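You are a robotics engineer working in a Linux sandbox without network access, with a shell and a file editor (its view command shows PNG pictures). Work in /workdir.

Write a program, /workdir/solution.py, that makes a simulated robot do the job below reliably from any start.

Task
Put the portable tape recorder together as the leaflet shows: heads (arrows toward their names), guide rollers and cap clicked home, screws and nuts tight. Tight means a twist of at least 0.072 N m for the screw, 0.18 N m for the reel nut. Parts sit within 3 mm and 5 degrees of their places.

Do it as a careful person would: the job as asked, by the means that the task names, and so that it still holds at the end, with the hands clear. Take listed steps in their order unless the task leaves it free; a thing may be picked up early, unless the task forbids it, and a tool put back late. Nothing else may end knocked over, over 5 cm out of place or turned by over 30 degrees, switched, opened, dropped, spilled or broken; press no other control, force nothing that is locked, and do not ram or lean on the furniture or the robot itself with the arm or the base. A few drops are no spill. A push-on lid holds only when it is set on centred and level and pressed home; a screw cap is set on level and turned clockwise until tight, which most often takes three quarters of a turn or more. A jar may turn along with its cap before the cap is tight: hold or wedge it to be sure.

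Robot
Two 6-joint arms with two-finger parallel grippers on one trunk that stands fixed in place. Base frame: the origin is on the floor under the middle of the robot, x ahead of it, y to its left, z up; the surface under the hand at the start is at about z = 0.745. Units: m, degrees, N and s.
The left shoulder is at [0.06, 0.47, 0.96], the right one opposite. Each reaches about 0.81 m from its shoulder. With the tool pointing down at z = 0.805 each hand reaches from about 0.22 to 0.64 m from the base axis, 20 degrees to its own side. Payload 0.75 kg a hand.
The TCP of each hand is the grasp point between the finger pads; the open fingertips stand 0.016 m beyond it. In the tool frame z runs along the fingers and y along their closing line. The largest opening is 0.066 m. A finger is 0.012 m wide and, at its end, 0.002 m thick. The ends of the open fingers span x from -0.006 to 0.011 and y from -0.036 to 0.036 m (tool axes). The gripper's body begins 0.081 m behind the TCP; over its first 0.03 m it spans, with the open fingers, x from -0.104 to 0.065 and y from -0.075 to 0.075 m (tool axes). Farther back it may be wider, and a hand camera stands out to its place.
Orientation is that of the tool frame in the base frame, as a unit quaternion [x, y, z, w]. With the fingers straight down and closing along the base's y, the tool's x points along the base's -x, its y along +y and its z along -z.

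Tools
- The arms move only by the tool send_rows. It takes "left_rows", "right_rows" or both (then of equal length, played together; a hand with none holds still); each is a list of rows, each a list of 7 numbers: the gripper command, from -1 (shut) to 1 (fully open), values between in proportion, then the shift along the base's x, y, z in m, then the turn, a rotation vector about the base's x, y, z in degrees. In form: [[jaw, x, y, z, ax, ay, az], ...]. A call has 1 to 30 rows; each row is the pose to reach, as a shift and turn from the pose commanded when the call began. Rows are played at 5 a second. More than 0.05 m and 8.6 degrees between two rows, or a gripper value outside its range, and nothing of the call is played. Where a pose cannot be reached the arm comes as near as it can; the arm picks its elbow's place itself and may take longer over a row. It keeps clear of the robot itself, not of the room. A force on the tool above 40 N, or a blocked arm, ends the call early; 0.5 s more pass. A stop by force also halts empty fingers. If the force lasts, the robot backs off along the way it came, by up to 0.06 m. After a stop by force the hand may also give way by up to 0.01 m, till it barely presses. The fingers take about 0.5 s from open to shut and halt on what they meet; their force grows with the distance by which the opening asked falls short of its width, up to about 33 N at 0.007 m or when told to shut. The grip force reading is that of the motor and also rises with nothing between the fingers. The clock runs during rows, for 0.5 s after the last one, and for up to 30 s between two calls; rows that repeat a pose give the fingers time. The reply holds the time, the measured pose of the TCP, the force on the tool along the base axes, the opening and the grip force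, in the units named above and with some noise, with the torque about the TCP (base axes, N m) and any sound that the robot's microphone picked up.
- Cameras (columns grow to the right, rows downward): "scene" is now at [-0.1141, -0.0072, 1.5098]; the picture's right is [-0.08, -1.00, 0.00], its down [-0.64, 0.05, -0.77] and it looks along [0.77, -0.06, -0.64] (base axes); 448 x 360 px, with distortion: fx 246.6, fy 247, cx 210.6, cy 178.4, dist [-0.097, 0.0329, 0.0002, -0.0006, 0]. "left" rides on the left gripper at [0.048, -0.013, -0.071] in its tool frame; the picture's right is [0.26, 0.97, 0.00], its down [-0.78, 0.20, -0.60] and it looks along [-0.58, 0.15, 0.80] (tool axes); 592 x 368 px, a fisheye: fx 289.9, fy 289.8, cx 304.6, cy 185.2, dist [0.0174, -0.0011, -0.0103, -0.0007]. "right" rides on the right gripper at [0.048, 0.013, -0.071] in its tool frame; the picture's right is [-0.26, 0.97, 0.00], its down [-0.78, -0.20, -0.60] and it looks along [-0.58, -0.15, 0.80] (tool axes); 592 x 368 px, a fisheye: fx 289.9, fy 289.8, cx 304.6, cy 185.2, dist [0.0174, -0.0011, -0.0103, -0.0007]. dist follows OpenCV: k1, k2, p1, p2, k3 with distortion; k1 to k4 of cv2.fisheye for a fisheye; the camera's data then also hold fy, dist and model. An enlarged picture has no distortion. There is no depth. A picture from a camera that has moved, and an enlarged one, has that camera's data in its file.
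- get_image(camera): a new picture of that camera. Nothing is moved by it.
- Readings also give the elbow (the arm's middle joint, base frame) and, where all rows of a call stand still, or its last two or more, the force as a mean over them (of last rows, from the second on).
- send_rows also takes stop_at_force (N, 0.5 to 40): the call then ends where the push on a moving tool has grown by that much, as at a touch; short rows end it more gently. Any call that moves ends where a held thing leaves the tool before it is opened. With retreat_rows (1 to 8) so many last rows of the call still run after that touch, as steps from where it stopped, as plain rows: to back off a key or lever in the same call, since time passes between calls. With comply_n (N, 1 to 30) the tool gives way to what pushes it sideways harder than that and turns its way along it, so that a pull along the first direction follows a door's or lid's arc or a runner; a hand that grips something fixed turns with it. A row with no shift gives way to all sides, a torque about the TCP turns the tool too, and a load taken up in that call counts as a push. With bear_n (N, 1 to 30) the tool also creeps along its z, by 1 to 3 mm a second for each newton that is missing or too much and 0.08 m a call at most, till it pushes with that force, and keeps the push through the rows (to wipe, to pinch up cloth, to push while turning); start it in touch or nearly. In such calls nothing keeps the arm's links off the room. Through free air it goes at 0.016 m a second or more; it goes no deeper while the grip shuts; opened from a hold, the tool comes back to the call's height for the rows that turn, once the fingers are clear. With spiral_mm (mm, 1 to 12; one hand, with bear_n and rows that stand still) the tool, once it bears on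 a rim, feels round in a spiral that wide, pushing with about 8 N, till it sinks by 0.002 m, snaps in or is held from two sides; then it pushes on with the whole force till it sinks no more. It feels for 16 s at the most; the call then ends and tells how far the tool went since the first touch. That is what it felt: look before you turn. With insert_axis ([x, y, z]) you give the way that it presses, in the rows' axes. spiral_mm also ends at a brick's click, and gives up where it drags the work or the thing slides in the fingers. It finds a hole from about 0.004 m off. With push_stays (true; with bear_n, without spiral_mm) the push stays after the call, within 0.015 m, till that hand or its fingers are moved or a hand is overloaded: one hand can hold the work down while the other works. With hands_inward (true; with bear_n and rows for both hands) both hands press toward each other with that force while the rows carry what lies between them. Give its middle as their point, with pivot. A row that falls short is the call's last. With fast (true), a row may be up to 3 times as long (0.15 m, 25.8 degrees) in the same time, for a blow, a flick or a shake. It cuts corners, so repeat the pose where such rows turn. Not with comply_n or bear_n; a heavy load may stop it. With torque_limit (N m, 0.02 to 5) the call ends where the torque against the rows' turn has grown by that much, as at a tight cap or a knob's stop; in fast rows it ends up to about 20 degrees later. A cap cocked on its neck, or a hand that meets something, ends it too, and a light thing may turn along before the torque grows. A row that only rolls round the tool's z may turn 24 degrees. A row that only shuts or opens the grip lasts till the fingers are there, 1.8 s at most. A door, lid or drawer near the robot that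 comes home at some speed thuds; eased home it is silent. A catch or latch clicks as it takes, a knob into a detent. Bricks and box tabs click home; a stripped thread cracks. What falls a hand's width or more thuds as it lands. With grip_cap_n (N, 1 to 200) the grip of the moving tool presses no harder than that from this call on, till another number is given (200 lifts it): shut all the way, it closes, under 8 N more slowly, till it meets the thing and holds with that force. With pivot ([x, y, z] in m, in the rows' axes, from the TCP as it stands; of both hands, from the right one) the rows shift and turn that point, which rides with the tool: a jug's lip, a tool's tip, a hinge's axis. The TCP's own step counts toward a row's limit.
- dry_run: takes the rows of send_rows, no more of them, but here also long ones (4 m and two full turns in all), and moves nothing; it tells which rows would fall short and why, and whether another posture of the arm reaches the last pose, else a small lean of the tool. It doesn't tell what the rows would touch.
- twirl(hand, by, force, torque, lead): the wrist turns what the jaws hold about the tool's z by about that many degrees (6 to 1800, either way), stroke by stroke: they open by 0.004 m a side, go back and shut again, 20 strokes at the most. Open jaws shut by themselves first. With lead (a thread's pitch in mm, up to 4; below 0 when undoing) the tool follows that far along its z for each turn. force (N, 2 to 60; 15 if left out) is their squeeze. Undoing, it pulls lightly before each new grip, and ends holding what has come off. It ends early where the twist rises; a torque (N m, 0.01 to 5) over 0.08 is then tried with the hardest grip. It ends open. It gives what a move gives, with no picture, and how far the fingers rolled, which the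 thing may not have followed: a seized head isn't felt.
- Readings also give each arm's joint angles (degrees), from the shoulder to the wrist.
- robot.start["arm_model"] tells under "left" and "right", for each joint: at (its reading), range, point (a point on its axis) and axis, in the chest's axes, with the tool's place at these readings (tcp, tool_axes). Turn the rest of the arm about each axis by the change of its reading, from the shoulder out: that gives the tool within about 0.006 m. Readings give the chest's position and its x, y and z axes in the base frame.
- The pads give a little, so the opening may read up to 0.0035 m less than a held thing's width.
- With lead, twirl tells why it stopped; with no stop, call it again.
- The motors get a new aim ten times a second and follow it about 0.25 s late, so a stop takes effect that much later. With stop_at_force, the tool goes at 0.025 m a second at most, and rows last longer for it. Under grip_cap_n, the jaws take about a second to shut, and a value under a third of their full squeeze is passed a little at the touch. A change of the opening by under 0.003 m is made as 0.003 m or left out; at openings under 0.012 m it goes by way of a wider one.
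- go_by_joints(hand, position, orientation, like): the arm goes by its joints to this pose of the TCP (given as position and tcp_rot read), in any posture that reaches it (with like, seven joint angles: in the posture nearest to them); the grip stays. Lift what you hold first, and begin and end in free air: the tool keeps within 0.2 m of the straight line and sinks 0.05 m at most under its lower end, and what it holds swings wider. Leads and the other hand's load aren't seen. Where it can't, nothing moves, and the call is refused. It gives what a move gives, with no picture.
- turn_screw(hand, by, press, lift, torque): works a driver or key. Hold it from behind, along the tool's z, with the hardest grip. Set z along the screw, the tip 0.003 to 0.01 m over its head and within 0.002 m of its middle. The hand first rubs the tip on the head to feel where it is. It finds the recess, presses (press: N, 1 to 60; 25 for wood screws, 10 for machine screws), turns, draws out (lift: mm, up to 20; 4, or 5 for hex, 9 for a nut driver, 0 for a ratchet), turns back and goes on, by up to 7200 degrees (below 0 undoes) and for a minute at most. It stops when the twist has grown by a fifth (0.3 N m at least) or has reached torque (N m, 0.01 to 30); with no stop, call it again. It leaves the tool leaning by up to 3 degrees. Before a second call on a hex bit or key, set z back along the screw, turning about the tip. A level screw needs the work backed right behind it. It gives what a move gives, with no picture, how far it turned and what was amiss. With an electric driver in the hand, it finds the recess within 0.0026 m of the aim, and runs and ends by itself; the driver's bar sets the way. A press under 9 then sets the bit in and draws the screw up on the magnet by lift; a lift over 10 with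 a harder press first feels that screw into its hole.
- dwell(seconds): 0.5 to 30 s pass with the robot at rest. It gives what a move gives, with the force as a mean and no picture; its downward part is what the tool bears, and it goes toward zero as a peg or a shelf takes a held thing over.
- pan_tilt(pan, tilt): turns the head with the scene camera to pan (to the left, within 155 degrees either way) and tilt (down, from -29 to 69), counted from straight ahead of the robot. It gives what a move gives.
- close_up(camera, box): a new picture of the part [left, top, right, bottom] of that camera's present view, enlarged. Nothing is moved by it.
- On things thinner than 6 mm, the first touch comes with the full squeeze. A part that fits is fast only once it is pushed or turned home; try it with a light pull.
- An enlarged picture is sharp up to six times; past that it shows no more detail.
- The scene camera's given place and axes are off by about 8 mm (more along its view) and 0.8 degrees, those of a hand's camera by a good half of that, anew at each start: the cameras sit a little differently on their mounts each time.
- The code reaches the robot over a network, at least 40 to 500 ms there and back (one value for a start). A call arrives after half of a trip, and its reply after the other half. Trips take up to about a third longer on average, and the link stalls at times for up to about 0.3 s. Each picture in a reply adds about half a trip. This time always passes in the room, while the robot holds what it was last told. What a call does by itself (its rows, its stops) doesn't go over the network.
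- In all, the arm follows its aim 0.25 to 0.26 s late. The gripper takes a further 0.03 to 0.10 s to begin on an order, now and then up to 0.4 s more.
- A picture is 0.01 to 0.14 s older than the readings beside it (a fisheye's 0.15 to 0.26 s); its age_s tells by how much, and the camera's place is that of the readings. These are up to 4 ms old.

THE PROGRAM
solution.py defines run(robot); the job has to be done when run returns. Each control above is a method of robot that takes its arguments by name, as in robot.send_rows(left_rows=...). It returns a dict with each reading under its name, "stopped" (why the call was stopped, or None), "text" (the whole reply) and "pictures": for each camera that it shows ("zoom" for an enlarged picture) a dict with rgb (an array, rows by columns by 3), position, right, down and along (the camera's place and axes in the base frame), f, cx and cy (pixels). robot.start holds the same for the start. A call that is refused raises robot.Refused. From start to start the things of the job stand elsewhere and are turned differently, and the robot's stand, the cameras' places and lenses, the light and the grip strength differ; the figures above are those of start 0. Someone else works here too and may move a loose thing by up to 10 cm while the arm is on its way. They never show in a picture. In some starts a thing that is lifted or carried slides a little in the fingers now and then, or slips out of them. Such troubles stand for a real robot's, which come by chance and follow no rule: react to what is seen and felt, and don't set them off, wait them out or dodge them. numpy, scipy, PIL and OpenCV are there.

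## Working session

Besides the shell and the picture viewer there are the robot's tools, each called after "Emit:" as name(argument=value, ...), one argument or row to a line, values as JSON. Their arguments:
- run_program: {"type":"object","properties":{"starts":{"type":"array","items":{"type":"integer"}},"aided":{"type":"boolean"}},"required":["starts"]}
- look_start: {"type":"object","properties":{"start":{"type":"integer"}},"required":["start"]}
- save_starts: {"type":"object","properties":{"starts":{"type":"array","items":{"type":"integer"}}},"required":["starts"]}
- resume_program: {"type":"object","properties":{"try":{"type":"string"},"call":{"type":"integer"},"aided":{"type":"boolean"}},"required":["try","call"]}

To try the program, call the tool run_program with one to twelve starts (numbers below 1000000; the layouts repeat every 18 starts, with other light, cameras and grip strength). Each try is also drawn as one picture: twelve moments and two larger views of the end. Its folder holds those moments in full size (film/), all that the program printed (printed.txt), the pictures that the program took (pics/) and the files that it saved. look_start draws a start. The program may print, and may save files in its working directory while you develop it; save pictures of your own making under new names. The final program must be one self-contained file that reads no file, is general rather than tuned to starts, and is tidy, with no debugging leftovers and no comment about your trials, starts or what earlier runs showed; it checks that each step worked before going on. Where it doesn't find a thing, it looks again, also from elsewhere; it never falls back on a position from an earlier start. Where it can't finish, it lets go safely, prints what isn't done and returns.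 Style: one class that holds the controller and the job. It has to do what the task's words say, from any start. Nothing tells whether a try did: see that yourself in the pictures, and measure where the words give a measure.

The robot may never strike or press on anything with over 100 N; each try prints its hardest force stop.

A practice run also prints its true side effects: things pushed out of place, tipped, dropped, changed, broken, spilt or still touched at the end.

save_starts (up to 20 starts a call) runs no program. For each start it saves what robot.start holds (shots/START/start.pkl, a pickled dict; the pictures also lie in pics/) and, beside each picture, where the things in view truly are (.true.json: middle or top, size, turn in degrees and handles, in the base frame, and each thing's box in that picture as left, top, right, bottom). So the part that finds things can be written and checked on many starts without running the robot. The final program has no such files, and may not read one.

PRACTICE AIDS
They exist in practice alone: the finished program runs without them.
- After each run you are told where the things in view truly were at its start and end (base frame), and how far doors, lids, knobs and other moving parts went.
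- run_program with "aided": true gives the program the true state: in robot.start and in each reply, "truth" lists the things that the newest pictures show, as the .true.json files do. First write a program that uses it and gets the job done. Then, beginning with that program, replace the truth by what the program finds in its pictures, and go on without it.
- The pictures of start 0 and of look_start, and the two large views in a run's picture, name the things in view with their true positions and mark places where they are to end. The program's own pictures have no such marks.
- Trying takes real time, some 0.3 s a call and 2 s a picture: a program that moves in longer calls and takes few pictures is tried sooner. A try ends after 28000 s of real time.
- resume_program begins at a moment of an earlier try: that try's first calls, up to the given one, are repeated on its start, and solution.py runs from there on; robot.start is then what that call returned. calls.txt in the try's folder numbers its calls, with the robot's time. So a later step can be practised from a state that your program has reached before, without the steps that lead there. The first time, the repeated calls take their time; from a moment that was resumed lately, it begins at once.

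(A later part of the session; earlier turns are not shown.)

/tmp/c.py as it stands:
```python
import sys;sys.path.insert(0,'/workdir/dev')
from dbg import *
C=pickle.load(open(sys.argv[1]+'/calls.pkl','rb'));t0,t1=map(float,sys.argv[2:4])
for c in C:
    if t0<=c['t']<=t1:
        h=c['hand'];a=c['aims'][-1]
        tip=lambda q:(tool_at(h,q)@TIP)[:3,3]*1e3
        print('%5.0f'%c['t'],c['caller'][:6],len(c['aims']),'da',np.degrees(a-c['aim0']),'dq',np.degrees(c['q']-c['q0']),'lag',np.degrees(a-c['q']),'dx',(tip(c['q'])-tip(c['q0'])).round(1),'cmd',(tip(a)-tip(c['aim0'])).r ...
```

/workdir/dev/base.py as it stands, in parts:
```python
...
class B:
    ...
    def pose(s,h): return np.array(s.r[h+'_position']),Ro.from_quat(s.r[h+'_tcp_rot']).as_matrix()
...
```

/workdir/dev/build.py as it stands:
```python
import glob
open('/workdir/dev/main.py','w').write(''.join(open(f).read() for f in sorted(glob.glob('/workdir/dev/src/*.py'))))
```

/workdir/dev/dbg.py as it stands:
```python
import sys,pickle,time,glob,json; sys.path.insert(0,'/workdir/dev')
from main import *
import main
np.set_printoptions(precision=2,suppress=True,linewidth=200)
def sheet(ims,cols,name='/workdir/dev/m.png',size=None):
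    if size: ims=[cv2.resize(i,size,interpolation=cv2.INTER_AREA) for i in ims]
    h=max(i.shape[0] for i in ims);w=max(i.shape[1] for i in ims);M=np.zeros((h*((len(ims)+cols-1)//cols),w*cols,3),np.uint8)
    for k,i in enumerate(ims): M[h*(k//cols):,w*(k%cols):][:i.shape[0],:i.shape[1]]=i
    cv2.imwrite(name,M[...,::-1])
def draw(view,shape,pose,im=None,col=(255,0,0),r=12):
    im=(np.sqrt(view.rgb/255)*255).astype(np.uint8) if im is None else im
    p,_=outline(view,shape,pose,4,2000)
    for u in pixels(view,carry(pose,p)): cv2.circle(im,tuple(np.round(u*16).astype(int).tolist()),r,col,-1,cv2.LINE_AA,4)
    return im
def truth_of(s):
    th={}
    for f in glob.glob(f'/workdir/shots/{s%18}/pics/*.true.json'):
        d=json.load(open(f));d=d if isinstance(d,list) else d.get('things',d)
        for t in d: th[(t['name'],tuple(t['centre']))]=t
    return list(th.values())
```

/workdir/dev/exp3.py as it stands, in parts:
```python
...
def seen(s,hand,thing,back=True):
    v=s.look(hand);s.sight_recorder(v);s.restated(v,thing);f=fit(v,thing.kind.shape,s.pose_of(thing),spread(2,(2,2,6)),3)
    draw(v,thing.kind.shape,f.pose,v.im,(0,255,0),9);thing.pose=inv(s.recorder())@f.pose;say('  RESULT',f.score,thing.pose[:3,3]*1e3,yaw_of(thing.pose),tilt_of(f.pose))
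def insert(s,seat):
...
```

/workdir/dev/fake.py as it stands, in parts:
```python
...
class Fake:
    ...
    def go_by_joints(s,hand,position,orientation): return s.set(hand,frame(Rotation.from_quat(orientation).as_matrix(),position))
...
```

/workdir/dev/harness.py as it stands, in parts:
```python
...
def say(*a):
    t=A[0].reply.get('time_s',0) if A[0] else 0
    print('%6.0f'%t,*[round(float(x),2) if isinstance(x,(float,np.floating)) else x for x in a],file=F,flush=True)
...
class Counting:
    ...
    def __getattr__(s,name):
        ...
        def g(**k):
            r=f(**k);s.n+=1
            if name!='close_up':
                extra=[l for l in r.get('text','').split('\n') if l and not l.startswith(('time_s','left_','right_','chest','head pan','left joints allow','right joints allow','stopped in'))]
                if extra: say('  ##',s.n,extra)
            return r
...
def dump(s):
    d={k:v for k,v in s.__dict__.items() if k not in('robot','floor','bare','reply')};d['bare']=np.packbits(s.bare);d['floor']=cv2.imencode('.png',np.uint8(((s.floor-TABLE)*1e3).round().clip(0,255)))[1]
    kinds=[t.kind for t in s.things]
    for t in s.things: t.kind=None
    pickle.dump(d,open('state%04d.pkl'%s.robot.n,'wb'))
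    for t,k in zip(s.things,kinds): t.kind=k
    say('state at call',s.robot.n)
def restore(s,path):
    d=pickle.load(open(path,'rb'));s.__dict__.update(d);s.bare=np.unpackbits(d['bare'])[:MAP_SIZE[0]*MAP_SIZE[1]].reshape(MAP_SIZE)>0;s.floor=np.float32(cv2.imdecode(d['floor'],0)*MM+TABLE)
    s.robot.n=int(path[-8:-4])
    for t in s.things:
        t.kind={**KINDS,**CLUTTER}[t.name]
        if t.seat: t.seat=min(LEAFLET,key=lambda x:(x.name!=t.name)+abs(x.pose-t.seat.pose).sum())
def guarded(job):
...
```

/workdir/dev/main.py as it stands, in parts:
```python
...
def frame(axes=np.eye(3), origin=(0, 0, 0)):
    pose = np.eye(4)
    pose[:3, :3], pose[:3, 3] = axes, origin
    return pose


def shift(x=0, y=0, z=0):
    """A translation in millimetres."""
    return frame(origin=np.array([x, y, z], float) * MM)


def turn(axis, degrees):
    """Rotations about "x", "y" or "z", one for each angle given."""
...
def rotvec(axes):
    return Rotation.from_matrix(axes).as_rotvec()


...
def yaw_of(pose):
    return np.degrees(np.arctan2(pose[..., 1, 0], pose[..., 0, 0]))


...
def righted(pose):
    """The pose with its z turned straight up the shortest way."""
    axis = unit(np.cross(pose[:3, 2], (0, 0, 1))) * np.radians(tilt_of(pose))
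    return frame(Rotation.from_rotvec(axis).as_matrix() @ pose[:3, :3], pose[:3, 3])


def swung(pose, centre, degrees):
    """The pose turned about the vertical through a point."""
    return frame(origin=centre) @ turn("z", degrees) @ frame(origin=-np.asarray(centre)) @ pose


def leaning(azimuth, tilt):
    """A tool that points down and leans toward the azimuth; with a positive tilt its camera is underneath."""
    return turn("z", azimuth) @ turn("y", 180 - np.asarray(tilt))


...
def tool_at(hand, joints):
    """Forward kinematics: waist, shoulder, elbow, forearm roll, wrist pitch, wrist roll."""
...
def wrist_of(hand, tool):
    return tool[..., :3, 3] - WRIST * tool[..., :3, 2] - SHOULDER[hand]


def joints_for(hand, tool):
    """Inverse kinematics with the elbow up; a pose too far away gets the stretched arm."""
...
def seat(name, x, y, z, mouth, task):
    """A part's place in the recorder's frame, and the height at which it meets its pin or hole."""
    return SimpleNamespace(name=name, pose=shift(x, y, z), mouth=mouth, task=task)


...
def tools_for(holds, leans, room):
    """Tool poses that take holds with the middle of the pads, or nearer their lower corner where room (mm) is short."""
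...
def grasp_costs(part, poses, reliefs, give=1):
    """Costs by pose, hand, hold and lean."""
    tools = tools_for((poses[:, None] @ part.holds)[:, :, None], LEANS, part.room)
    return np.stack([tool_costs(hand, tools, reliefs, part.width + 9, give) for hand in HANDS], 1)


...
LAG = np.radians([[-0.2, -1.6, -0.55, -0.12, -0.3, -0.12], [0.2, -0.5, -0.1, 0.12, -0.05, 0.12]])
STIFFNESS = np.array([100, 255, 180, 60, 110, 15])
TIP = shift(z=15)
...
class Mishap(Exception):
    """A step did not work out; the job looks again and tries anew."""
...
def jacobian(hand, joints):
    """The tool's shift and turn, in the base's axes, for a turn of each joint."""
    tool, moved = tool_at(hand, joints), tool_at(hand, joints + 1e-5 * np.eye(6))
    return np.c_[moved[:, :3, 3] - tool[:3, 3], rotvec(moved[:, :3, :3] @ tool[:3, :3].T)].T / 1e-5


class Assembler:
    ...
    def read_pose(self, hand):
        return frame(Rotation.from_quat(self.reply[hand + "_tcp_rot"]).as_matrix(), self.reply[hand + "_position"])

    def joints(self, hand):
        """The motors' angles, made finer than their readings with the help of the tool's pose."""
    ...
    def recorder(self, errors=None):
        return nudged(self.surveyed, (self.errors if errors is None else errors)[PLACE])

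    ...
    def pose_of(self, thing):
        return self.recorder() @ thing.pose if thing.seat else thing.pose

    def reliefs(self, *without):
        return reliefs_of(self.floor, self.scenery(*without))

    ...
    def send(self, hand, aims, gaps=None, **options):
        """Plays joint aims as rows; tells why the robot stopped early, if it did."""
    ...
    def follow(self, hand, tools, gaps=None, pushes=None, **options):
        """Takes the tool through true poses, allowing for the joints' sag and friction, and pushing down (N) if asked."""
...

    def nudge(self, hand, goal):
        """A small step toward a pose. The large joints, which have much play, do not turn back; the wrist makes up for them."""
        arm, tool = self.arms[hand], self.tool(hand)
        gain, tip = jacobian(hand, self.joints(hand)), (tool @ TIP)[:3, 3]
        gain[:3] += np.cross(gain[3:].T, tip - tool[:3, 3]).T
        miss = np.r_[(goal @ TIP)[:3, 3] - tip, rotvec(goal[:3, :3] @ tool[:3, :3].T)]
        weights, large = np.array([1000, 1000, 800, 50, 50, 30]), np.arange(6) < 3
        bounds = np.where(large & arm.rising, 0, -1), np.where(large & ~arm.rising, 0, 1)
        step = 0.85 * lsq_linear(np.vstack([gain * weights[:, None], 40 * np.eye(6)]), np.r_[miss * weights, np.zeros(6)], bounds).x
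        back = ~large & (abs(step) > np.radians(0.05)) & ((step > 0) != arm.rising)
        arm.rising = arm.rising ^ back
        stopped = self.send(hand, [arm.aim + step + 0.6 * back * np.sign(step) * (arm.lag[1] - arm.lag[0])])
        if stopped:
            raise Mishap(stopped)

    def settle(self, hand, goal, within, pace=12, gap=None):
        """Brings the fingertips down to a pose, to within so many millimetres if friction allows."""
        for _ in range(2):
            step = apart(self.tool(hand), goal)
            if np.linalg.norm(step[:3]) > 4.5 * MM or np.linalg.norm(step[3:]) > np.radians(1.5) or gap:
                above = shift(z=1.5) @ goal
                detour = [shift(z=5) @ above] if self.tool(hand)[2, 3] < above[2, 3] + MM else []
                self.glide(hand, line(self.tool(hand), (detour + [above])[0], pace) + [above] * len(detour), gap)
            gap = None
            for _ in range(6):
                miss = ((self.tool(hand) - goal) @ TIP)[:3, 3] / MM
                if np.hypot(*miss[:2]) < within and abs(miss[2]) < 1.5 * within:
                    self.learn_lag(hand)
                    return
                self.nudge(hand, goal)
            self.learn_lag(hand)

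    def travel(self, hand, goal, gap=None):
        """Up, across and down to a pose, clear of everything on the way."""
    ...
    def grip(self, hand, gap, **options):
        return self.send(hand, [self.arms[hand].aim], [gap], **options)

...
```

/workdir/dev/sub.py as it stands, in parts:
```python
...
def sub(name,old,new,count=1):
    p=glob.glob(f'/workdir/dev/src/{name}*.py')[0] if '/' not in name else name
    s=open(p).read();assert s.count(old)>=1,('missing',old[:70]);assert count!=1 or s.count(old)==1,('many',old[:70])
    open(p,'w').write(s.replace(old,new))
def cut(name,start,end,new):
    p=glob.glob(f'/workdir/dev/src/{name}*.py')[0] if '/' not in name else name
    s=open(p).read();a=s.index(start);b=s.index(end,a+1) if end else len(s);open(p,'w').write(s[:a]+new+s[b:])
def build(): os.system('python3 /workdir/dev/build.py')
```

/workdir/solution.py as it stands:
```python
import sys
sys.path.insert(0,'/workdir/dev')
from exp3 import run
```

```bash
cd /workdir; cat > /tmp/o.py <<'EOF'
import sys;sys.path.insert(0,'/workdir/dev')
from dbg import *
C=pickle.load(open('runs/013_start5/calls.pkl','rb'));O=pickle.load(open('runs/013_start5/out.pkl','rb'))
print(len(C),len(O));C=C[-len(O):]
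last=None
for c,o in zip(C,O):
    if o[0]!=last: print('\n'+o[0],end=': ');last=o[0]
    e=np.degrees(c['aims'][-1]-c['q']);print('%d,%d'%(e[2]*100,e[4]*100),end=' ')
EOF
python3 /tmp/o.py; tail -5 runs/013_start5/calls.txt | cut -c1-400
```

```text
121 121

x: -82,-61 
0.1x1: -79,-47 -76,-43 -75,-43 -71,-37 -74,-31 -71,-29 -70,-29 -69,-29 -66,-30 -61,-33 -61,-32 -59,-30 -57,-31 -56,-31 -51,-34 -52,-36 -52,-37 -48,-34 -47,-34 -42,-37 
0.3x1: -41,-39 -41,-38 -40,-42 -40,-43 -38,-33 -38,-32 -39,-33 -41,-16 -42,-23 -48,-22 -45,-24 -47,-26 -47,-28 -48,-30 -50,-20 -51,-20 -52,-24 -45,-29 -47,-23 -49,-26 
0.6x1: -51,-10 -59,-13 -60,-14 -62,-20 -58,-24 -59,-28 -63,-33 -63,-19 -66,-22 -69,-28 -70,-30 -70,-32 -71,-36 -72,-31 -72,-23 -75,-10 -77,-12 -80,-17 -76,-24 -77,-27 
1.2x1: -81,-24 -73,-29 -79,-19 -83,-27 -79,-23 -84,-24 -89,-9 -92,-18 -91,-16 -97,-14 -98,-11 -101,-18 -89,-25 -89,-34 -91,-20 
0.1x10: -85,-16 -76,-17 -78,-19 -75,-23 -71,-21 -71,-15 -69,-22 -72,-26 -73,-23 -71,-26 -69,-25 -73,-20 -71,-27 -73,-20 -72,-14 
0.3x10: -88,-11 -98,-17 -80,-34 -67,-14 -85,-20 -97,-25 -86,-25 -89,-24 -85,-25 -67,-37 
3x1: -87,-42 -79,-42 -81,-42 -89,-31 -86,-34 -112,-34 -87,-37 -84,-47 -88,-31 -71,-35 
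rot: -64,-7 -65,-27 -65,-16 -60,-8 -35,-46 -27,-30 -25,-27 -26,-56 -27,-17 -25,-33 119 166.4 s send_rows
120 167.4 s send_rows
121 168.4 s send_rows
122 169.4 s send_rows
123 170.3 s send_rows
```

```bash
cd /workdir; cat dev/sub.py; cat > /tmp/e.py <<'EOF'
import sys;sys.path.insert(0,'/workdir/dev')
from sub import *
cut('e_robot','    def nudge(self, hand, goal):','    def settle(','''    def nudge(self, hand, goal):
        """A small, slow step toward a pose. The large joints turn back only for a good reason; the wrist makes up for them."""
        arm, tool = self.arms[hand], self.tool(hand)
        gain, tip = jacobian(hand, self.joints(hand)), (tool @ TIP)[:3, 3]
        gain[:3] += np.cross(gain[3:].T, tip - tool[:3, 3]).T
        miss = np.r_[(goal @ TIP)[:3, 3] - tip, rotvec(goal[:3, :3] @ tool[:3, :3].T)]
        weights, large, options = np.array([1000, 1000, 800, 50, 50, 30]), np.arange(6) < 3, []
        for flips in np.ndindex(2, 2, 2, 1, 1, 1):
            rising = arm.rising ^ np.bool_(flips)
            found = lsq_linear(np.vstack([gain * weights[:, None], 40 * np.eye(6)]), np.r_[miss * weights, np.zeros(6)],
                               (np.where(large & rising, 0, -1), np.where(large & ~rising, 0, 1)), "bvls")
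            options.append((found.cost + 0.3 * sum(flips), found.x))
        step = 0.9 * min(options, key=lambda option: option[0])[1]
        back = (abs(step) > np.radians(0.03)) & ((step > 0) != arm.rising)
        arm.rising = arm.rising ^ back
        step += 0.7 * back * np.sign(step) * PLAY
        rows = int(np.clip(np.linalg.norm((gain @ step) * [1e3, 1e3, 1e3, 250, 250, 250]) / 0.25, 2, 12))
        stopped = self.send(hand, list(np.linspace(arm.aim, arm.aim + step, rows + 1)[1:]))
        if stopped:
            raise Mishap(stopped)

''')
sub('e_robot','STIFFNESS =','PLAY = np.radians([0.4, 1.0, 0.5, 0.3, 0.25, 0.25])\nSTIFFNESS =')
build()
EOF
python3 /tmp/e.py
sed -i "s/'stopped in'))/'stopped in','stops so far'))/" dev/harness.py
cat > dev/exp4.py <<'EOF'
from harness import *
from exp3 import seen
def job(s):
    restore(s,'/workdir/runs/014_start5/state0068.pkl');hand='left'
    thing=[t for t in s.things if t.seat][0];k=thing.kind;R=s.reliefs(thing)
    up=righted(s.pose_of(thing));by=-yaw_of(thing.pose);say('by',by)
    poses=np.array([swung(up,up[:3,3],a) for a in np.linspace(0,by,5)])
    c=grasp_costs(k,poses,R).max(0)[0];c[2:]+=1;hold,lean=np.unravel_index(c.argmin(),c.shape);say('hold',hold,LEANS[lean],c.min())
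    G=lambda: tools_for(righted(s.pose_of(thing))@k.holds[hold],LEANS[lean],k.room)
    s.travel(hand,shift(z=25)@G(),30);seen(s,hand,thing);s.settle(hand,shift(z=12)@G(),.5);s.settle(hand,G(),.4)
    s.grip(hand,0);seen(s,hand,thing);dump(s)
    T=s.tool(hand);P=s.pose_of(thing);c=(s.recorder()@thing.seat.pose)[:3,3];by=-yaw_of(thing.pose)
    s.follow(hand,[swung(T,c,a) for a in np.linspace(0,by,15)[1:]]);say('F',s.reply[hand+'_ft_force'],s.reply[hand+'_moment'])
    thing.pose=inv(s.recorder())@s.tool(hand)@inv(T)@P;seen(s,hand,thing);dump(s)
    T=s.tool(hand);P=s.pose_of(thing)
    for p in (3,6,9,12,15,18,21,24,27,30):
        r=s.follow(hand,[s.tool(hand)]*4,pushes=np.linspace(p-3,p,4));say('  press',p,(s.tool(hand)[:3,3]-T[:3,3])*1e3,s.reply[hand+'_ft_force'])
    s.follow(hand,[s.tool(hand)]*2)
    thing.pose=inv(s.recorder())@s.tool(hand)@inv(T)@P;seen(s,hand,thing);dump(s)
run=guarded(job)
EOF
sed -i 's/exp3/exp4/' solution.py; python3 -c "
import sys;sys.path.insert(0,'dev');import exp4"
```

```text
"""usage: from sub import sub; sub('e_robot', old, new)"""
import glob,os
def sub(name,old,new,count=1):
    p=glob.glob(f'/workdir/dev/src/{name}*.py')[0] if '/' not in name else name
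    s=open(p).read();assert s.count(old)>=1,('missing',old[:70]);assert count!=1 or s.count(old)==1,('many',old[:70])
    open(p,'w').write(s.replace(old,new))
def cut(name,start,end,new):
    p=glob.glob(f'/workdir/dev/src/{name}*.py')[0] if '/' not in name else name
    s=open(p).read();a=s.index(start);b=s.index(end,a+1) if end else len(s);open(p,'w').write(s[:a]+new+s[b:])
def build(): os.system('python3 /workdir/dev/build.py')
```

Emit:
resume_program(
  try="014_start5",
  call=68,
  aided=true,
)

```text
start 5: the program ran to its end; ended at 235 s after 49 calls; force stops 0; side effects: rec record is still touched; picture: runs/015_start5/film.png
truly, at the start (base frame, m): portable tape recorder middle [0.515, 0.05, 0.798], turned -90.0 degrees; head cover middle [0.36, -0.007, 0.762], turned -89.0 degrees; reel table middle [0.393, 0.313, 0.752], turned 175.0 degrees; empty reel middle [0.682, 0.363, 0.75], turned -66.0 degrees; reel table middle [0.356, -0.251, 0.752], turned 171.0 degrees; empty reel middle [0.549, -0.207, 0.75], turned 145.0 degrees; capstan sleeve middle [0.342, -0.138, 0.755], turned 36.0 degrees; pinch roller middle [0.43, -0.186, 0.753], turned 171.0 degrees; erase head middle [0.328, 0.106, 0.754], turned -154.0 degrees; record head middle [0.515, 0.281, 0.754], turned 165.0 degrees; playback head middle [0.427, 0.46, 0.754], turned -93.0 degrees; screw middle [0.351, -0.105, 0.748], turned -116.0 degrees; screw middle [0.298, 0.059, 0.748], turned -85.0 degrees; guide roller middle [0.493, 0.45, 0.754], turned 150.0 degrees; guide roller middle [0.263, -0.291, 0.754], turned -76.0 degrees; roller cap middle [0.245, -0.04, 0.751], turned 43.0 degrees
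truly, at the end (base frame, m): portable tape recorder middle [0.515, 0.05, 0.798], turned -90.0 degrees; head cover middle [0.36, -0.007, 0.762], turned -89.0 degrees; reel table middle [0.393, 0.313, 0.752], turned 175.0 degrees; empty reel middle [0.682, 0.363, 0.75], turned -66.0 degrees; reel table middle [0.356, -0.251, 0.752], turned 171.0 degrees; empty reel middle [0.549, -0.207, 0.75], turned 145.0 degrees; capstan sleeve middle [0.342, -0.138, 0.755], turned 36.0 degrees; pinch roller middle [0.43, -0.186, 0.753], turned 171.0 degrees; erase head middle [0.328, 0.106, 0.754], turned -154.0 degrees; record head middle [0.46, 0.068, 0.829], turned -90.0 degrees; playback head middle [0.427, 0.46, 0.754], turned -93.0 degrees; screw middle [0.351, -0.105, 0.748], turned -116.0 degrees; screw middle [0.298, 0.059, 0.748], turned -85.0 degrees; guide roller middle [0.263, -0.291, 0.754], turned -76.0 degrees; roller cap middle [0.245, -0.04, 0.751], turned 43.0 degrees; reel nut middle [0.399, 0.234, 0.752], turned 97.0 degrees
```

```bash
cd /workdir; cut -c1-190 runs/015_start5/log.txt; python3 /tmp/c.py runs/015_start5 130 175 | cut -c1-200 | grep settle
```

```text
   122 by 58.68
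   122 hold 0 0 0.58
   132 look left -> v001
   132   rec True 0.84 297 [ 0.1 -0.3 -0.   0.2  0.1  0.1] 0.0s
   132   RESULT 0.66 [-18.58 -59.48  13.38] -62.24 3.58
   169   settle 13 calls, miss [-2.04  0.8  -4.08] of 0.5
   208   settle 13 calls, miss [-2.    0.79 -0.07] of 0.4
   209   grip 0 -> 16.6 33.0
   210 look left -> v002
   210   rec True 0.82 229 [-0.1  0.  -0.   0.1  0.2 -0. ] 0.0s
   210   RESULT 0.68 [-18.51 -59.57  12.42] -63.41 3.02
   210 state at call 101
   214 F [-5.3, 6.5, 2.1] [0.15, 0.17, -0.1]
   215 look left -> v003
   215   rec True 0.81 274 [ 0.6  0.2 -0.4  0.1  0.3 -0. ] 0.0s
   215   RESULT 0.68 [-18.82 -60.04  13.26] -0.15 2.63
   215 state at call 104
   218   press 3 [ 0.11 -0.1  -0.02] [-0.4, 0.4, 8.8]
   219   press 6 [ 0.2  -0.32 -0.05] [-3.2, 3.6, 8.8]
   221   press 9 [ 0.09 -0.13 -0.02] [-0.6, 0.8, 13.8]
   222   press 12 [ 0.08 -0.12 -0.1 ] [-0.5, -0.6, 17.1]
   224   press 15 [ 0.22 -0.52 -0.29] [1.4, -1.8, 18.8]
   226   press 18 [ 0.42 -0.46 -0.95] [-5.4, 5.8, 20.2]
   226   ## 111 ['heard: snap']
   227   press 21 [ 0.38 -0.57 -5.04] [0.7, -3.3, 22.9]
   229   press 24 [ 0.28 -0.98 -5.54] [2.6, -2.5, 28.8]
   230   press 27 [ 0.28 -0.97 -5.63] [1.0, -0.9, 28.8]
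   232   press 30 [ 0.18 -1.02 -7.79] [0.9, -1.5, 30.1]
   234 look left -> v004
   234   rec True 0.81 269 [0.2 0.  0.2 0.1 0.1 0.1] 0.0s
   234   RESULT 0.69 [-18.55 -60.06   9.14] -0.12 0.72
   234 state at call 117
   234 end [ 0.63  0.13 -0.26 -2.02  0.66 -1.12] [ 2.6 -2.3  6.7 -0.1 -0.1  0. ] [-0. -0. -0. -0. -0. -0.] [-0. -0. -0. -0. -0. -0.] [ 2.8 -1.9  0.  -0.1 -0.  -0.2] cpu 3.12
  138 settle 12 da [ 0.   -0.86  0.    0.24 -0.2   0.06] dq [ 0.06  0.   -0.39  0.13  0.63  0.02] lag [ 0.07 -1.59  0.    0.08 -0.72  0.26] dx [0.4 1.2 2. ] cmd [ 2.3 -1.1  8.6]
  141 settle 12 da [ 0.    0.    0.02 -0.42 -0.46  0.07] dq [ 0.04  0.01  0.1  -0.22 -0.8   0.19] lag [ 0.02 -1.6  -0.09 -0.13 -0.38  0.15] dx [ 1.4 -2.1 -0.7] cmd [-0.  -2.3 -0.1]
  143 settle 7 da [ 0.   -0.07  0.06 -0.13  0.29  0.05] dq [-0.01  0.    0.3  -0.   -0.23 -0.01] lag [ 0.03 -1.68 -0.33 -0.25  0.14  0.2 ] dx [-0.4  0.3 -1.6] cmd [-1.2  0.6  0.4]
  145 settle 7 da [ 0.   -0.18  0.   -0.1   0.13  0.05] dq [ 0.   -0.04  0.2   0.01  0.04 -0.  ] lag [ 0.03 -1.83 -0.53 -0.35  0.24  0.25] dx [-0.6  0.7 -0.7] cmd [-0.4 -0.1  1.8]
  148 settle 12 da [ 0.   -0.24  0.   -0.1  -0.23  0.05] dq [-0.01 -0.06 -0.   -0.    0.07 -0.  ] lag [ 0.04 -2.01 -0.52 -0.46 -0.07  0.29] dx [-0.1  0.1  0.6] cmd [ 0.6 -1.2  2.5]
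  151 settle 10 da [ 0.   -0.19  0.   -0.09 -0.12  0.04] dq [-0.04 -0.04 -0.03 -0.3  -0.12  0.11] lag [ 0.07 -2.17 -0.5  -0.25 -0.06  0.23] dx [-0.6 -1.5  0.5] cmd [ 0.3 -0.8  1.9]
  154 settle 12 da [ 0.   -0.14  0.    0.46  0.01 -0.01] dq [ 0.01 -0.1  -0.21  0.47 -0.1   0.08] lag [ 0.06 -2.21 -0.28 -0.27  0.05  0.14] dx [2.4 0.2 2.2] cmd [1.3 1.  1.5]
  158 settle 12 da [ 0.    0.    0.08 -0.41  0.37 -0.02] dq [ 0.01 -0.24  0.5  -0.38  0.03 -0.02] lag [ 0.05 -1.97 -0.7  -0.29  0.39  0.13] dx [-2.3  0.5 -0.3] cmd [-2.3  0.2 -0.6]
  160 settle 10 da [ 0.    0.    0.04  0.33 -0.36 -0.02] dq [ 0.02 -0.06 -0.06  0.02  0.33  0.01] lag [ 0.03 -1.91 -0.6   0.02 -0.31  0.1 ] dx [-0.4  0.8  0.9] cmd [ 1.7 -0.  -0.1]
  163 settle 8 da [ 0.    0.    0.18  0.06 -0.55 -0.01] dq [-0.    0.   -0.4   0.16 -0.31 -0.01] lag [ 0.03 -1.91 -0.01 -0.07 -0.55  0.1 ] dx [ 2.5 -1.8  2.1] cmd [ 1.  -0.8 -0.9]
  166 settle 12 da [ 0.    0.    0.54 -0.29 -0.27 -0.01] dq [-0.03 -0.07  0.61 -0.   -0.73  0.03] lag [ 0.06 -1.84 -0.08 -0.36 -0.08  0.07] dx [-0.1 -0.3 -2.4] cmd [-1.7  0.2 -2.9]
  169 settle 12 da [ 0.    0.    0.14 -0.02  0.4  -0.02] dq [ 0.   -0.01  0.97 -0.28 -0.23  0.01] lag [ 0.06 -1.83 -0.91 -0.1   0.55  0.04] dx [-3.2  1.9 -5. ] cmd [-1.5  1.5 -0.8]
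  173 settle 12 da [ 0.    0.52  0.   -0.49 -0.36  0.22] dq [-0.    0.42 -0.1  -0.26 -0.79 -0.16] lag [-0.03 -0.55 -0.56 -0.18  0.2   0.21] dx [ 1.  -2.5 -3.6] cmd [-1.1 -1.5 -5.2]
```

```bash
cd /workdir; cat > /tmp/n.py <<'EOF'
import sys;sys.path.insert(0,'/workdir/dev')
from dbg import *
C=pickle.load(open(sys.argv[1]+'/calls.pkl','rb'));t0,t1=map(float,sys.argv[2:4])
for c in C:
    if t0<=c['t']<=t1:
        h=c['hand'];a=c['aims'][-1];J=jacobian(h,c['q']);tau=J.T@np.r_[c['F'],c['M']]
        e=np.degrees(a-c['q']);st=np.degrees(tau/STIFFNESS)
        A,B=tool_at(h,c['aim0']),tool_at(h,a)
        print('%4.0f'%c['t'],len(c['aims']),'step %.1f mm %.2f deg'%(np.linalg.norm(A[:3,3]-B[:3,3])*1e3,np.degrees(np.linalg.norm(rotvec(A[:3,:3].T@B[:3,:3])))),'tau',tau,'lag',e,'tau/K+lag',st+e)
EOF
python3 /tmp/n.py runs/015_start5 130 200
```

```text
 132 39 step 21.8 mm 179.08 deg tau [-0.36 -0.95 -0.7  -0.08 -0.19  0.01] lag [ 0.16 -0.62  0.04 -0.16 -0.12  0.08] tau/K+lag [-0.05 -0.83 -0.19 -0.24 -0.22  0.13]
 132 1 step 0.0 mm 0.00 deg tau [-0.08 -0.2   0.34 -0.02  0.47 -0.02] lag [ 0.14 -0.76  0.02 -0.1  -0.15  0.11] tau/K+lag [ 0.1  -0.8   0.13 -0.11  0.1   0.03]
 134 2 step 14.5 mm 3.42 deg tau [-0.45 -1.6  -1.28 -0.12 -0.42 -0.02] lag [ 0.13 -0.73 -0.39 -0.04  0.11  0.22] tau/K+lag [-0.13 -1.09 -0.79 -0.15 -0.11  0.15]
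 138 12 step 8.9 mm 1.09 deg tau [ 0.09  1.27  1.99 -0.    1.34 -0.  ] lag [ 0.07 -1.59  0.    0.08 -0.72  0.26] tau/K+lag [ 0.11 -1.3   0.63  0.08 -0.02  0.25]
 141 12 step 2.1 mm 0.60 deg tau [-0.3   0.16 -0.22 -0.07 -0.33 -0.05] lag [ 0.02 -1.6  -0.09 -0.13 -0.38  0.15] tau/K+lag [-0.15 -1.57 -0.16 -0.19 -0.55 -0.05]
 143 7 step 1.3 mm 0.30 deg tau [-0.23 -0.79 -1.65 -0.05 -1.25  0.02] lag [ 0.03 -1.68 -0.33 -0.25  0.14  0.2 ] tau/K+lag [-0.09 -1.86 -0.85 -0.3  -0.51  0.28]
 145 7 step 1.8 mm 0.11 deg tau [ 0.36  0.02 -0.73  0.19 -0.78 -0.02] lag [ 0.03 -1.83 -0.53 -0.35  0.24  0.25] tau/K+lag [ 0.24 -1.82 -0.76 -0.17 -0.17  0.16]
 148 12 step 2.8 mm 0.49 deg tau [-0.3   0.66 -0.45 -0.04 -0.78  0.04] lag [ 0.04 -2.01 -0.52 -0.46 -0.07  0.29] tau/K+lag [-0.13 -1.86 -0.67 -0.49 -0.47  0.46]
 151 10 step 2.1 mm 0.32 deg tau [-0.17  0.42 -0.6  -0.02 -0.88 -0.  ] lag [ 0.07 -2.17 -0.5  -0.25 -0.06  0.23] tau/K+lag [-0.03 -2.07 -0.69 -0.27 -0.52  0.22]
 154 12 step 2.1 mm 0.47 deg tau [-0.42 -0.67 -2.28 -0.17 -1.96 -0.05] lag [ 0.06 -2.21 -0.28 -0.27  0.05  0.14] tau/K+lag [-0.18 -2.36 -1.01 -0.43 -0.97 -0.05]
 158 12 step 2.2 mm 0.61 deg tau [ 0.02 -0.59 -2.43  0.02 -2.15  0.01] lag [ 0.05 -1.97 -0.7  -0.29  0.39  0.13] tau/K+lag [ 0.07 -2.1  -1.48 -0.27 -0.73  0.18]
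 160 10 step 1.6 mm 0.46 deg tau [-0.11  1.95  1.59 -0.04  0.56 -0.03] lag [ 0.03 -1.91 -0.6   0.02 -0.31  0.1 ] tau/K+lag [-0.03 -1.47 -0.09 -0.01 -0.02 -0.02]
 163 8 step 1.5 mm 0.37 deg tau [0.06 0.66 1.22 0.01 0.86 0.03] lag [ 0.03 -1.91 -0.01 -0.07 -0.55  0.1 ] tau/K+lag [ 0.07 -1.76  0.38 -0.07 -0.1   0.2 ]
 166 12 step 3.3 mm 0.40 deg tau [ 0.42 -0.63 -1.9   0.18 -1.57 -0.01] lag [ 0.06 -1.84 -0.08 -0.36 -0.08  0.07] tau/K+lag [ 0.3  -1.98 -0.69 -0.18 -0.9   0.04]
 169 12 step 2.1 mm 0.54 deg tau [ 0.04 -0.54 -2.01  0.04 -1.76 -0.02] lag [ 0.06 -1.83 -0.91 -0.1   0.55  0.04] tau/K+lag [ 0.08 -1.95 -1.55 -0.06 -0.37 -0.04]
 170 1 step 15.1 mm 1.10 deg tau [ 0.22  1.18  2.37 -0.    1.76  0.02] lag [-0.03 -0.66 -0.66  0.05 -0.22 -0.17] tau/K+lag [ 0.09 -0.39  0.09  0.05  0.69 -0.1 ]
 173 12 step 5.5 mm 0.53 deg tau [ 0.4  -0.89 -0.74  0.23 -0.24  0.01] lag [-0.03 -0.55 -0.56 -0.18  0.2   0.21] tau/K+lag [ 0.2  -0.75 -0.8   0.04  0.08  0.26]
 177 12 step 3.6 mm 0.95 deg tau [ 0.28 -0.82 -1.42  0.13 -1.01  0.03] lag [-0.04 -0.77 -1.19 -0.21  0.7   0.15] tau/K+lag [ 0.12 -0.96 -1.64 -0.08  0.17  0.26]
 180 12 step 12.1 mm 1.43 deg tau [-0.11  0.39 -0.56  0.03 -0.83  0.01] lag [-0.03 -1.86 -0.88 -0.23  0.34  0.19] tau/K+lag [-0.09 -1.78 -1.06 -0.2  -0.1   0.22]
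 183 10 step 2.6 mm 0.04 deg tau [-0.2   0.97  0.85 -0.01  0.34  0.03] lag [ 0.   -1.93 -0.83 -0.26  0.    0.25] tau/K+lag [-0.11 -1.72 -0.56 -0.27  0.18  0.36]
 186 12 step 2.4 mm 0.66 deg tau [-0.11 -0.78 -2.36 -0.01 -1.98  0.01] lag [-0.03 -1.92 -0.4   0.03  0.02 -0.02] tau/K+lag [-0.09 -2.1  -1.15  0.02 -1.01  0.03]
 189 12 step 5.7 mm 1.05 deg tau [-0.13 -0.28 -2.11  0.   -1.98 -0.05] lag [ 0.   -1.84 -0.79 -0.16  0.7  -0.25] tau/K+lag [-0.08 -1.9  -1.46 -0.16 -0.34 -0.44]
 192 12 step 3.0 mm 0.61 deg tau [-0.03  0.19 -0.71  0.05 -0.8   0.05] lag [ 0.02 -2.02 -0.65 -0.47 -0.04 -0.1 ] tau/K+lag [ 0.   -1.97 -0.87 -0.42 -0.45  0.1 ]
 196 12 step 2.0 mm 0.52 deg tau [-0.01  2.03  1.63 -0.03  0.55 -0.05] lag [ 0.01 -2.06 -0.24 -0.13 -0.35 -0.03] tau/K+lag [ 0.   -1.61  0.28 -0.16 -0.06 -0.23]
 199 12 step 2.1 mm 0.52 deg tau [-0.03  0.32 -0.53 -0.08 -0.72 -0.03] lag [ 0.03 -2.02 -0.61  0.09  0.32  0.16] tau/K+lag [ 0.01 -1.95 -0.78  0.02 -0.05  0.04]
```

```bash
cd /workdir; cat > dev/exp2.py <<'EOF'
from harness import *
D=np.degrees;R=np.radians
def job(s):
    h='left'
    P=frame(origin=(.06+.575,.47,.86))@leaning(0,0);P=swung(P,SHOULDER[h],-20)
    P=shift(z=60)@P
    def gbj(P): s.reply=s.robot.go_by_joints(hand=h,position=P[:3,3].tolist(),orientation=Rotation.from_matrix(P[:3,:3]).as_quat().tolist())
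    gbj(P);a=s.arms[h];a.aim=joints_for(h,P);say(D(a.aim),np.linalg.norm(wrist_of(h,P)))
    d=np.array([np.sin(R(20)),np.cos(R(20)),0])
    def series(tag,step,n=1,rot=0,m=12,**k):
        nonlocal P
        out=[]
        for j in range(m):
            sg=1 if j%4<2 else -1
            ps=[frame(origin=sg*d*step*MM*(i+1))@P@turn('z',sg*rot*(i+1)) for i in range(n)];P=ps[-1]
            if tag=='gbj': gbj(P);a.aim=joints_for(h,P)
            else: s.send(h,list(joints_for(h,np.array(ps))),**k)
            e=D(a.aim-s.joints(h));out.append('%d,%d'%(e[2]*100,e[4]*100))
        say(tag,step,n,rot,k,' '.join(out))
    series('hold',0,m=5)
    for st,n in ((.02,1),(.1,1),(.3,1),(1,1),(3,1),(.02,10),(.1,10),(.3,10)): series('tr',st,n)
    for ro,n in ((.02,1),(.1,1),(.5,1),(.02,10)): series('rot',0,n,ro)
    series('fast',1,1,fast=True);series('saf',1,1,stop_at_force=40);series('comply',1,1,comply_n=30);series('gbj',1)
run=guarded(job)
EOF
sed -i 's/exp4/exp2/' solution.py
```

```text
(no output)
```

Emit:
run_program(
  starts=[5],
  aided=true,
)

```text
start 5: the program ran to its end; ended at 286 s after 198 calls; force stops 0; side effects: none; picture: runs/016_start5/film.png
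truly, at the start (base frame, m): portable tape recorder middle [0.515, 0.05, 0.798], turned -90.0 degrees; head cover middle [0.36, -0.007, 0.762], turned -89.0 degrees; reel table middle [0.393, 0.313, 0.752], turned 175.0 degrees; empty reel middle [0.682, 0.363, 0.75], turned -66.0 degrees; reel table middle [0.356, -0.251, 0.752], turned 171.0 degrees; empty reel middle [0.549, -0.207, 0.75], turned 145.0 degrees; capstan sleeve middle [0.342, -0.138, 0.755], turned 36.0 degrees; pinch roller middle [0.43, -0.186, 0.753], turned 171.0 degrees; erase head middle [0.328, 0.106, 0.754], turned -154.0 degrees; record head middle [0.515, 0.281, 0.754], turned 165.0 degrees; playback head middle [0.427, 0.46, 0.754], turned -93.0 degrees; screw middle [0.351, -0.105, 0.748], turned -116.0 degrees; screw middle [0.298, 0.059, 0.748], turned -85.0 degrees; guide roller middle [0.493, 0.45, 0.754], turned 150.0 degrees; guide roller middle [0.263, -0.291, 0.754], turned -76.0 degrees; roller cap middle [0.245, -0.04, 0.751], turned 43.0 degrees
truly, at the end (base frame, m): portable tape recorder middle [0.515, 0.05, 0.798], turned -90.0 degrees; head cover middle [0.36, -0.007, 0.762], turned -89.0 degrees; reel table middle [0.393, 0.313, 0.752], turned 175.0 degrees; empty reel middle [0.682, 0.363, 0.75], turned -66.0 degrees; reel table middle [0.356, -0.251, 0.752], turned 171.0 degrees; empty reel middle [0.549, -0.207, 0.75], turned 145.0 degrees; capstan sleeve middle [0.342, -0.138, 0.755], turned 36.0 degrees; pinch roller middle [0.43, -0.186, 0.753], turned 171.0 degrees; erase head middle [0.328, 0.106, 0.754], turned -154.0 degrees; record head middle [0.515, 0.281, 0.754], turned 165.0 degrees; playback head middle [0.427, 0.46, 0.754], turned -93.0 degrees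; screw middle [0.351, -0.105, 0.748], turned -116.0 degrees; screw middle [0.298, 0.059, 0.748], turned -85.0 degrees; guide roller middle [0.493, 0.45, 0.754], turned 150.0 degrees; guide roller middle [0.263, -0.291, 0.754], turned -76.0 degrees; roller cap middle [0.245, -0.04, 0.751], turned 43.0 degrees
```

```bash
cd /workdir; cut -c1-220 runs/016_start5/log.txt
```

```text
     2 [-20.    53.29  31.25  -0.    95.46   0.  ] 0.6
     7 hold 0 1 0 {} 25,-67 26,-53 26,-53 23,-48 22,-47
    19 tr 0.02 1 0 {} 22,-47 22,-47 15,-47 14,-47 14,-47 14,-47 13,-46 13,-46 13,-45 16,-46 16,-46 16,-46
    31 tr 0.1 1 0 {} 14,-62 17,-64 25,-66 26,-62 27,-62 33,-65 34,-64 34,-64 35,-54 34,-54 34,-54 -10,-21
    43 tr 0.3 1 0 {} -14,-20 -24,-25 -16,-44 1,-55 12,-48 5,-46 5,-46 2,-55 2,-55 14,-55 14,-55 -56,1
    55 tr 1 1 0 {} -95,15 -104,4 -36,-38 33,-74 -73,4 -74,-6 -77,-6 -65,-25 -57,-15 -57,-26 16,-62 24,-65
    67 tr 3 1 0 {} 24,-65 20,-64 36,-46 -2,-23 0,-28 -10,-44 -8,-56 57,-84 53,-83 61,-84 64,-75 72,-87
   101 tr 0.02 10 0 {} 73,-81 72,-81 75,-63 44,-53 -25,-23 -14,-43 -12,-43 -5,-48 -4,-46 65,-66 65,-65 -7,-26
   134 tr 0.1 10 0 {} 27,-66 37,-50 37,-73 51,-69 47,-73 13,-36 -4,-27 4,-57 13,-59 75,-85 75,-86 -15,-43
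   168 tr 0.3 10 0 {} -23,-15 9,-36 13,-56 22,-45 12,-45 -30,-15 -32,-32 65,-54 56,-50 22,-32 64,-81 16,-55
   180 rot 0 1 0.02 {} 16,-56 36,-75 36,-65 36,-65 36,-65 3,-38 -3,-35 -6,-55 -4,-54 44,-74 53,-74 56,-75
   192 rot 0 1 0.1 {} 56,-75 57,-75 57,-74 57,-74 56,-85 64,-87 64,-87 23,-46 16,-43 -7,-26 -15,-35 -14,-36
   204 rot 0 1 0.5 {} -5,-13 -15,-13 -104,45 -26,-45 -5,-55 -4,-53 2,-55 -16,-7 55,-84 62,-77 -96,52 -18,-40
   238 rot 0 10 0.02 {} -56,-5 112,-106 115,-88 84,-68 95,-87 18,-35 -4,-28 63,-88 16,-31 -14,-23 14,-67 54,-63
   250 fast 1 1 0 {'fast': True} 15,-43 20,-49 21,-47 22,-57 43,-77 43,-78 44,-77 46,-63 -48,-17 -56,-16 -56,-16 -58,-9
   262 saf 1 1 0 {'stop_at_force': 40} -64,-15 -67,-15 -66,-15 -57,-25 -5,-56 63,-89 107,-115 117,-122 117,-112 116,-112 116,-111 117,-111
   274 comply 1 1 0 {'comply_n': 30} 117,-110 122,-109 116,-107 113,-98 106,-96 68,-81 89,-101 95,-95 92,-89 91,-90 92,-89 93,-98
   285 gbj 1 1 0 {} 51,-58 42,-66 43,-67 46,-71 42,-45 35,-65 43,-55 37,-72 45,-54 36,-53 38,-62 41,-68
   285 end [0. 0. 0. 0. 0. 0.] [0. 0. 0. 0. 0. 0.] [0. 0. 0. 0. 0. 0.] [0. 0. 0. 0. 0. 0.] [0. 0. 0. 0. 0. 0.] cpu 2.34
```

```bash
cd /workdir; cat > dev/exp2.py <<'EOF'
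from harness import *
D=np.degrees;R=np.radians
def job(s):
    h='left'
    P=frame(origin=(.06+.55,.47,.88))@leaning(0,0);P=swung(P,SHOULDER[h],-20);a=s.arms[h]
    def rep(tag): say(tag,'lag',D(a.aim-s.joints(h)),'q',D(s.joints(h)),s.reply['stopped'])
    def gbj(q,tag):
        P=tool_at(h,q);s.reply=s.robot.go_by_joints(hand=h,position=P[:3,3].tolist(),orientation=Rotation.from_matrix(P[:3,:3]).as_quat().tolist());a.aim=q.copy();rep(tag)
    gbj(joints_for(h,shift(z=20)@P),'far');gbj(joints_for(h,P),'down')
    for i in range(2): gbj(a.aim,'same')
    s.grip(h,30);rep('grip');s.grip(h,0);rep('grip')
    e=np.eye(6)
    for j,st,n in ((1,.05,5),(4,.1,4),(4,-.1,7),(3,.1,5),(3,-.1,8),(2,.15,5),(2,-.15,7),(0,.1,5),(0,-.1,7),(1,-.25,8),(1,.25,8)):
        out=[];q0=s.joints(h)
        for i in range(n):
            q=a.aim+R(st)*e[j];P=tool_at(h,q);s.reply=s.robot.go_by_joints(hand=h,position=P[:3,3].tolist(),orientation=Rotation.from_matrix(P[:3,:3]).as_quat().tolist());a.aim=q
            out.append(D(s.joints(h)-q0)[j])
        say('joint',j,st,np.array(out),'all',D(s.joints(h)-q0),'lag',D(a.aim-s.joints(h)))
    s.grip(h,30);rep('grip')
    # down onto the table
    for z in (.80,.77,.76,.755,.75,.745,.74,.73): 
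        P=tool_at(h,a.aim);P[2,3]=z;gbj(joints_for(h,P),'z%.3f'%z);say('   ',s.reply[h+'_position'],s.reply[h+'_ft_force'])
    P[2,3]=.9;gbj(joints_for(h,P),'up')
run=guarded(job)
EOF
```

```text
(no output)
```

Emit:
run_program(
  starts=[5],
  aided=true,
)

```text
start 5: the program ran to its end; ended at 87 s after 85 calls; force stops 1, the hardest at 44 N; side effects: none; picture: runs/017_start5/film.png
truly, at the start (base frame, m): portable tape recorder middle [0.515, 0.05, 0.798], turned -90.0 degrees; head cover middle [0.36, -0.007, 0.762], turned -89.0 degrees; reel table middle [0.393, 0.313, 0.752], turned 175.0 degrees; empty reel middle [0.682, 0.363, 0.75], turned -66.0 degrees; reel table middle [0.356, -0.251, 0.752], turned 171.0 degrees; empty reel middle [0.549, -0.207, 0.75], turned 145.0 degrees; capstan sleeve middle [0.342, -0.138, 0.755], turned 36.0 degrees; pinch roller middle [0.43, -0.186, 0.753], turned 171.0 degrees; erase head middle [0.328, 0.106, 0.754], turned -154.0 degrees; record head middle [0.515, 0.281, 0.754], turned 165.0 degrees; playback head middle [0.427, 0.46, 0.754], turned -93.0 degrees; screw middle [0.351, -0.105, 0.748], turned -116.0 degrees; screw middle [0.298, 0.059, 0.748], turned -85.0 degrees; guide roller middle [0.493, 0.45, 0.754], turned 150.0 degrees; guide roller middle [0.263, -0.291, 0.754], turned -76.0 degrees; roller cap middle [0.245, -0.04, 0.751], turned 43.0 degrees
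truly, at the end (base frame, m): portable tape recorder middle [0.515, 0.05, 0.798], turned -90.0 degrees; head cover middle [0.36, -0.007, 0.762], turned -89.0 degrees; reel table middle [0.393, 0.313, 0.752], turned 175.0 degrees; empty reel middle [0.682, 0.363, 0.75], turned -66.0 degrees; reel table middle [0.356, -0.251, 0.752], turned 171.0 degrees; empty reel middle [0.549, -0.207, 0.75], turned 145.0 degrees; capstan sleeve middle [0.342, -0.138, 0.755], turned 36.0 degrees; pinch roller middle [0.43, -0.186, 0.753], turned 171.0 degrees; erase head middle [0.328, 0.106, 0.754], turned -154.0 degrees; record head middle [0.515, 0.281, 0.754], turned 165.0 degrees; playback head middle [0.427, 0.46, 0.754], turned -93.0 degrees; screw middle [0.351, -0.105, 0.748], turned -116.0 degrees; screw middle [0.298, 0.059, 0.748], turned -85.0 degrees; guide roller middle [0.493, 0.45, 0.754], turned 150.0 degrees; guide roller middle [0.263, -0.291, 0.754], turned -76.0 degrees; roller cap middle [0.245, -0.04, 0.751], turned 43.0 degrees
```

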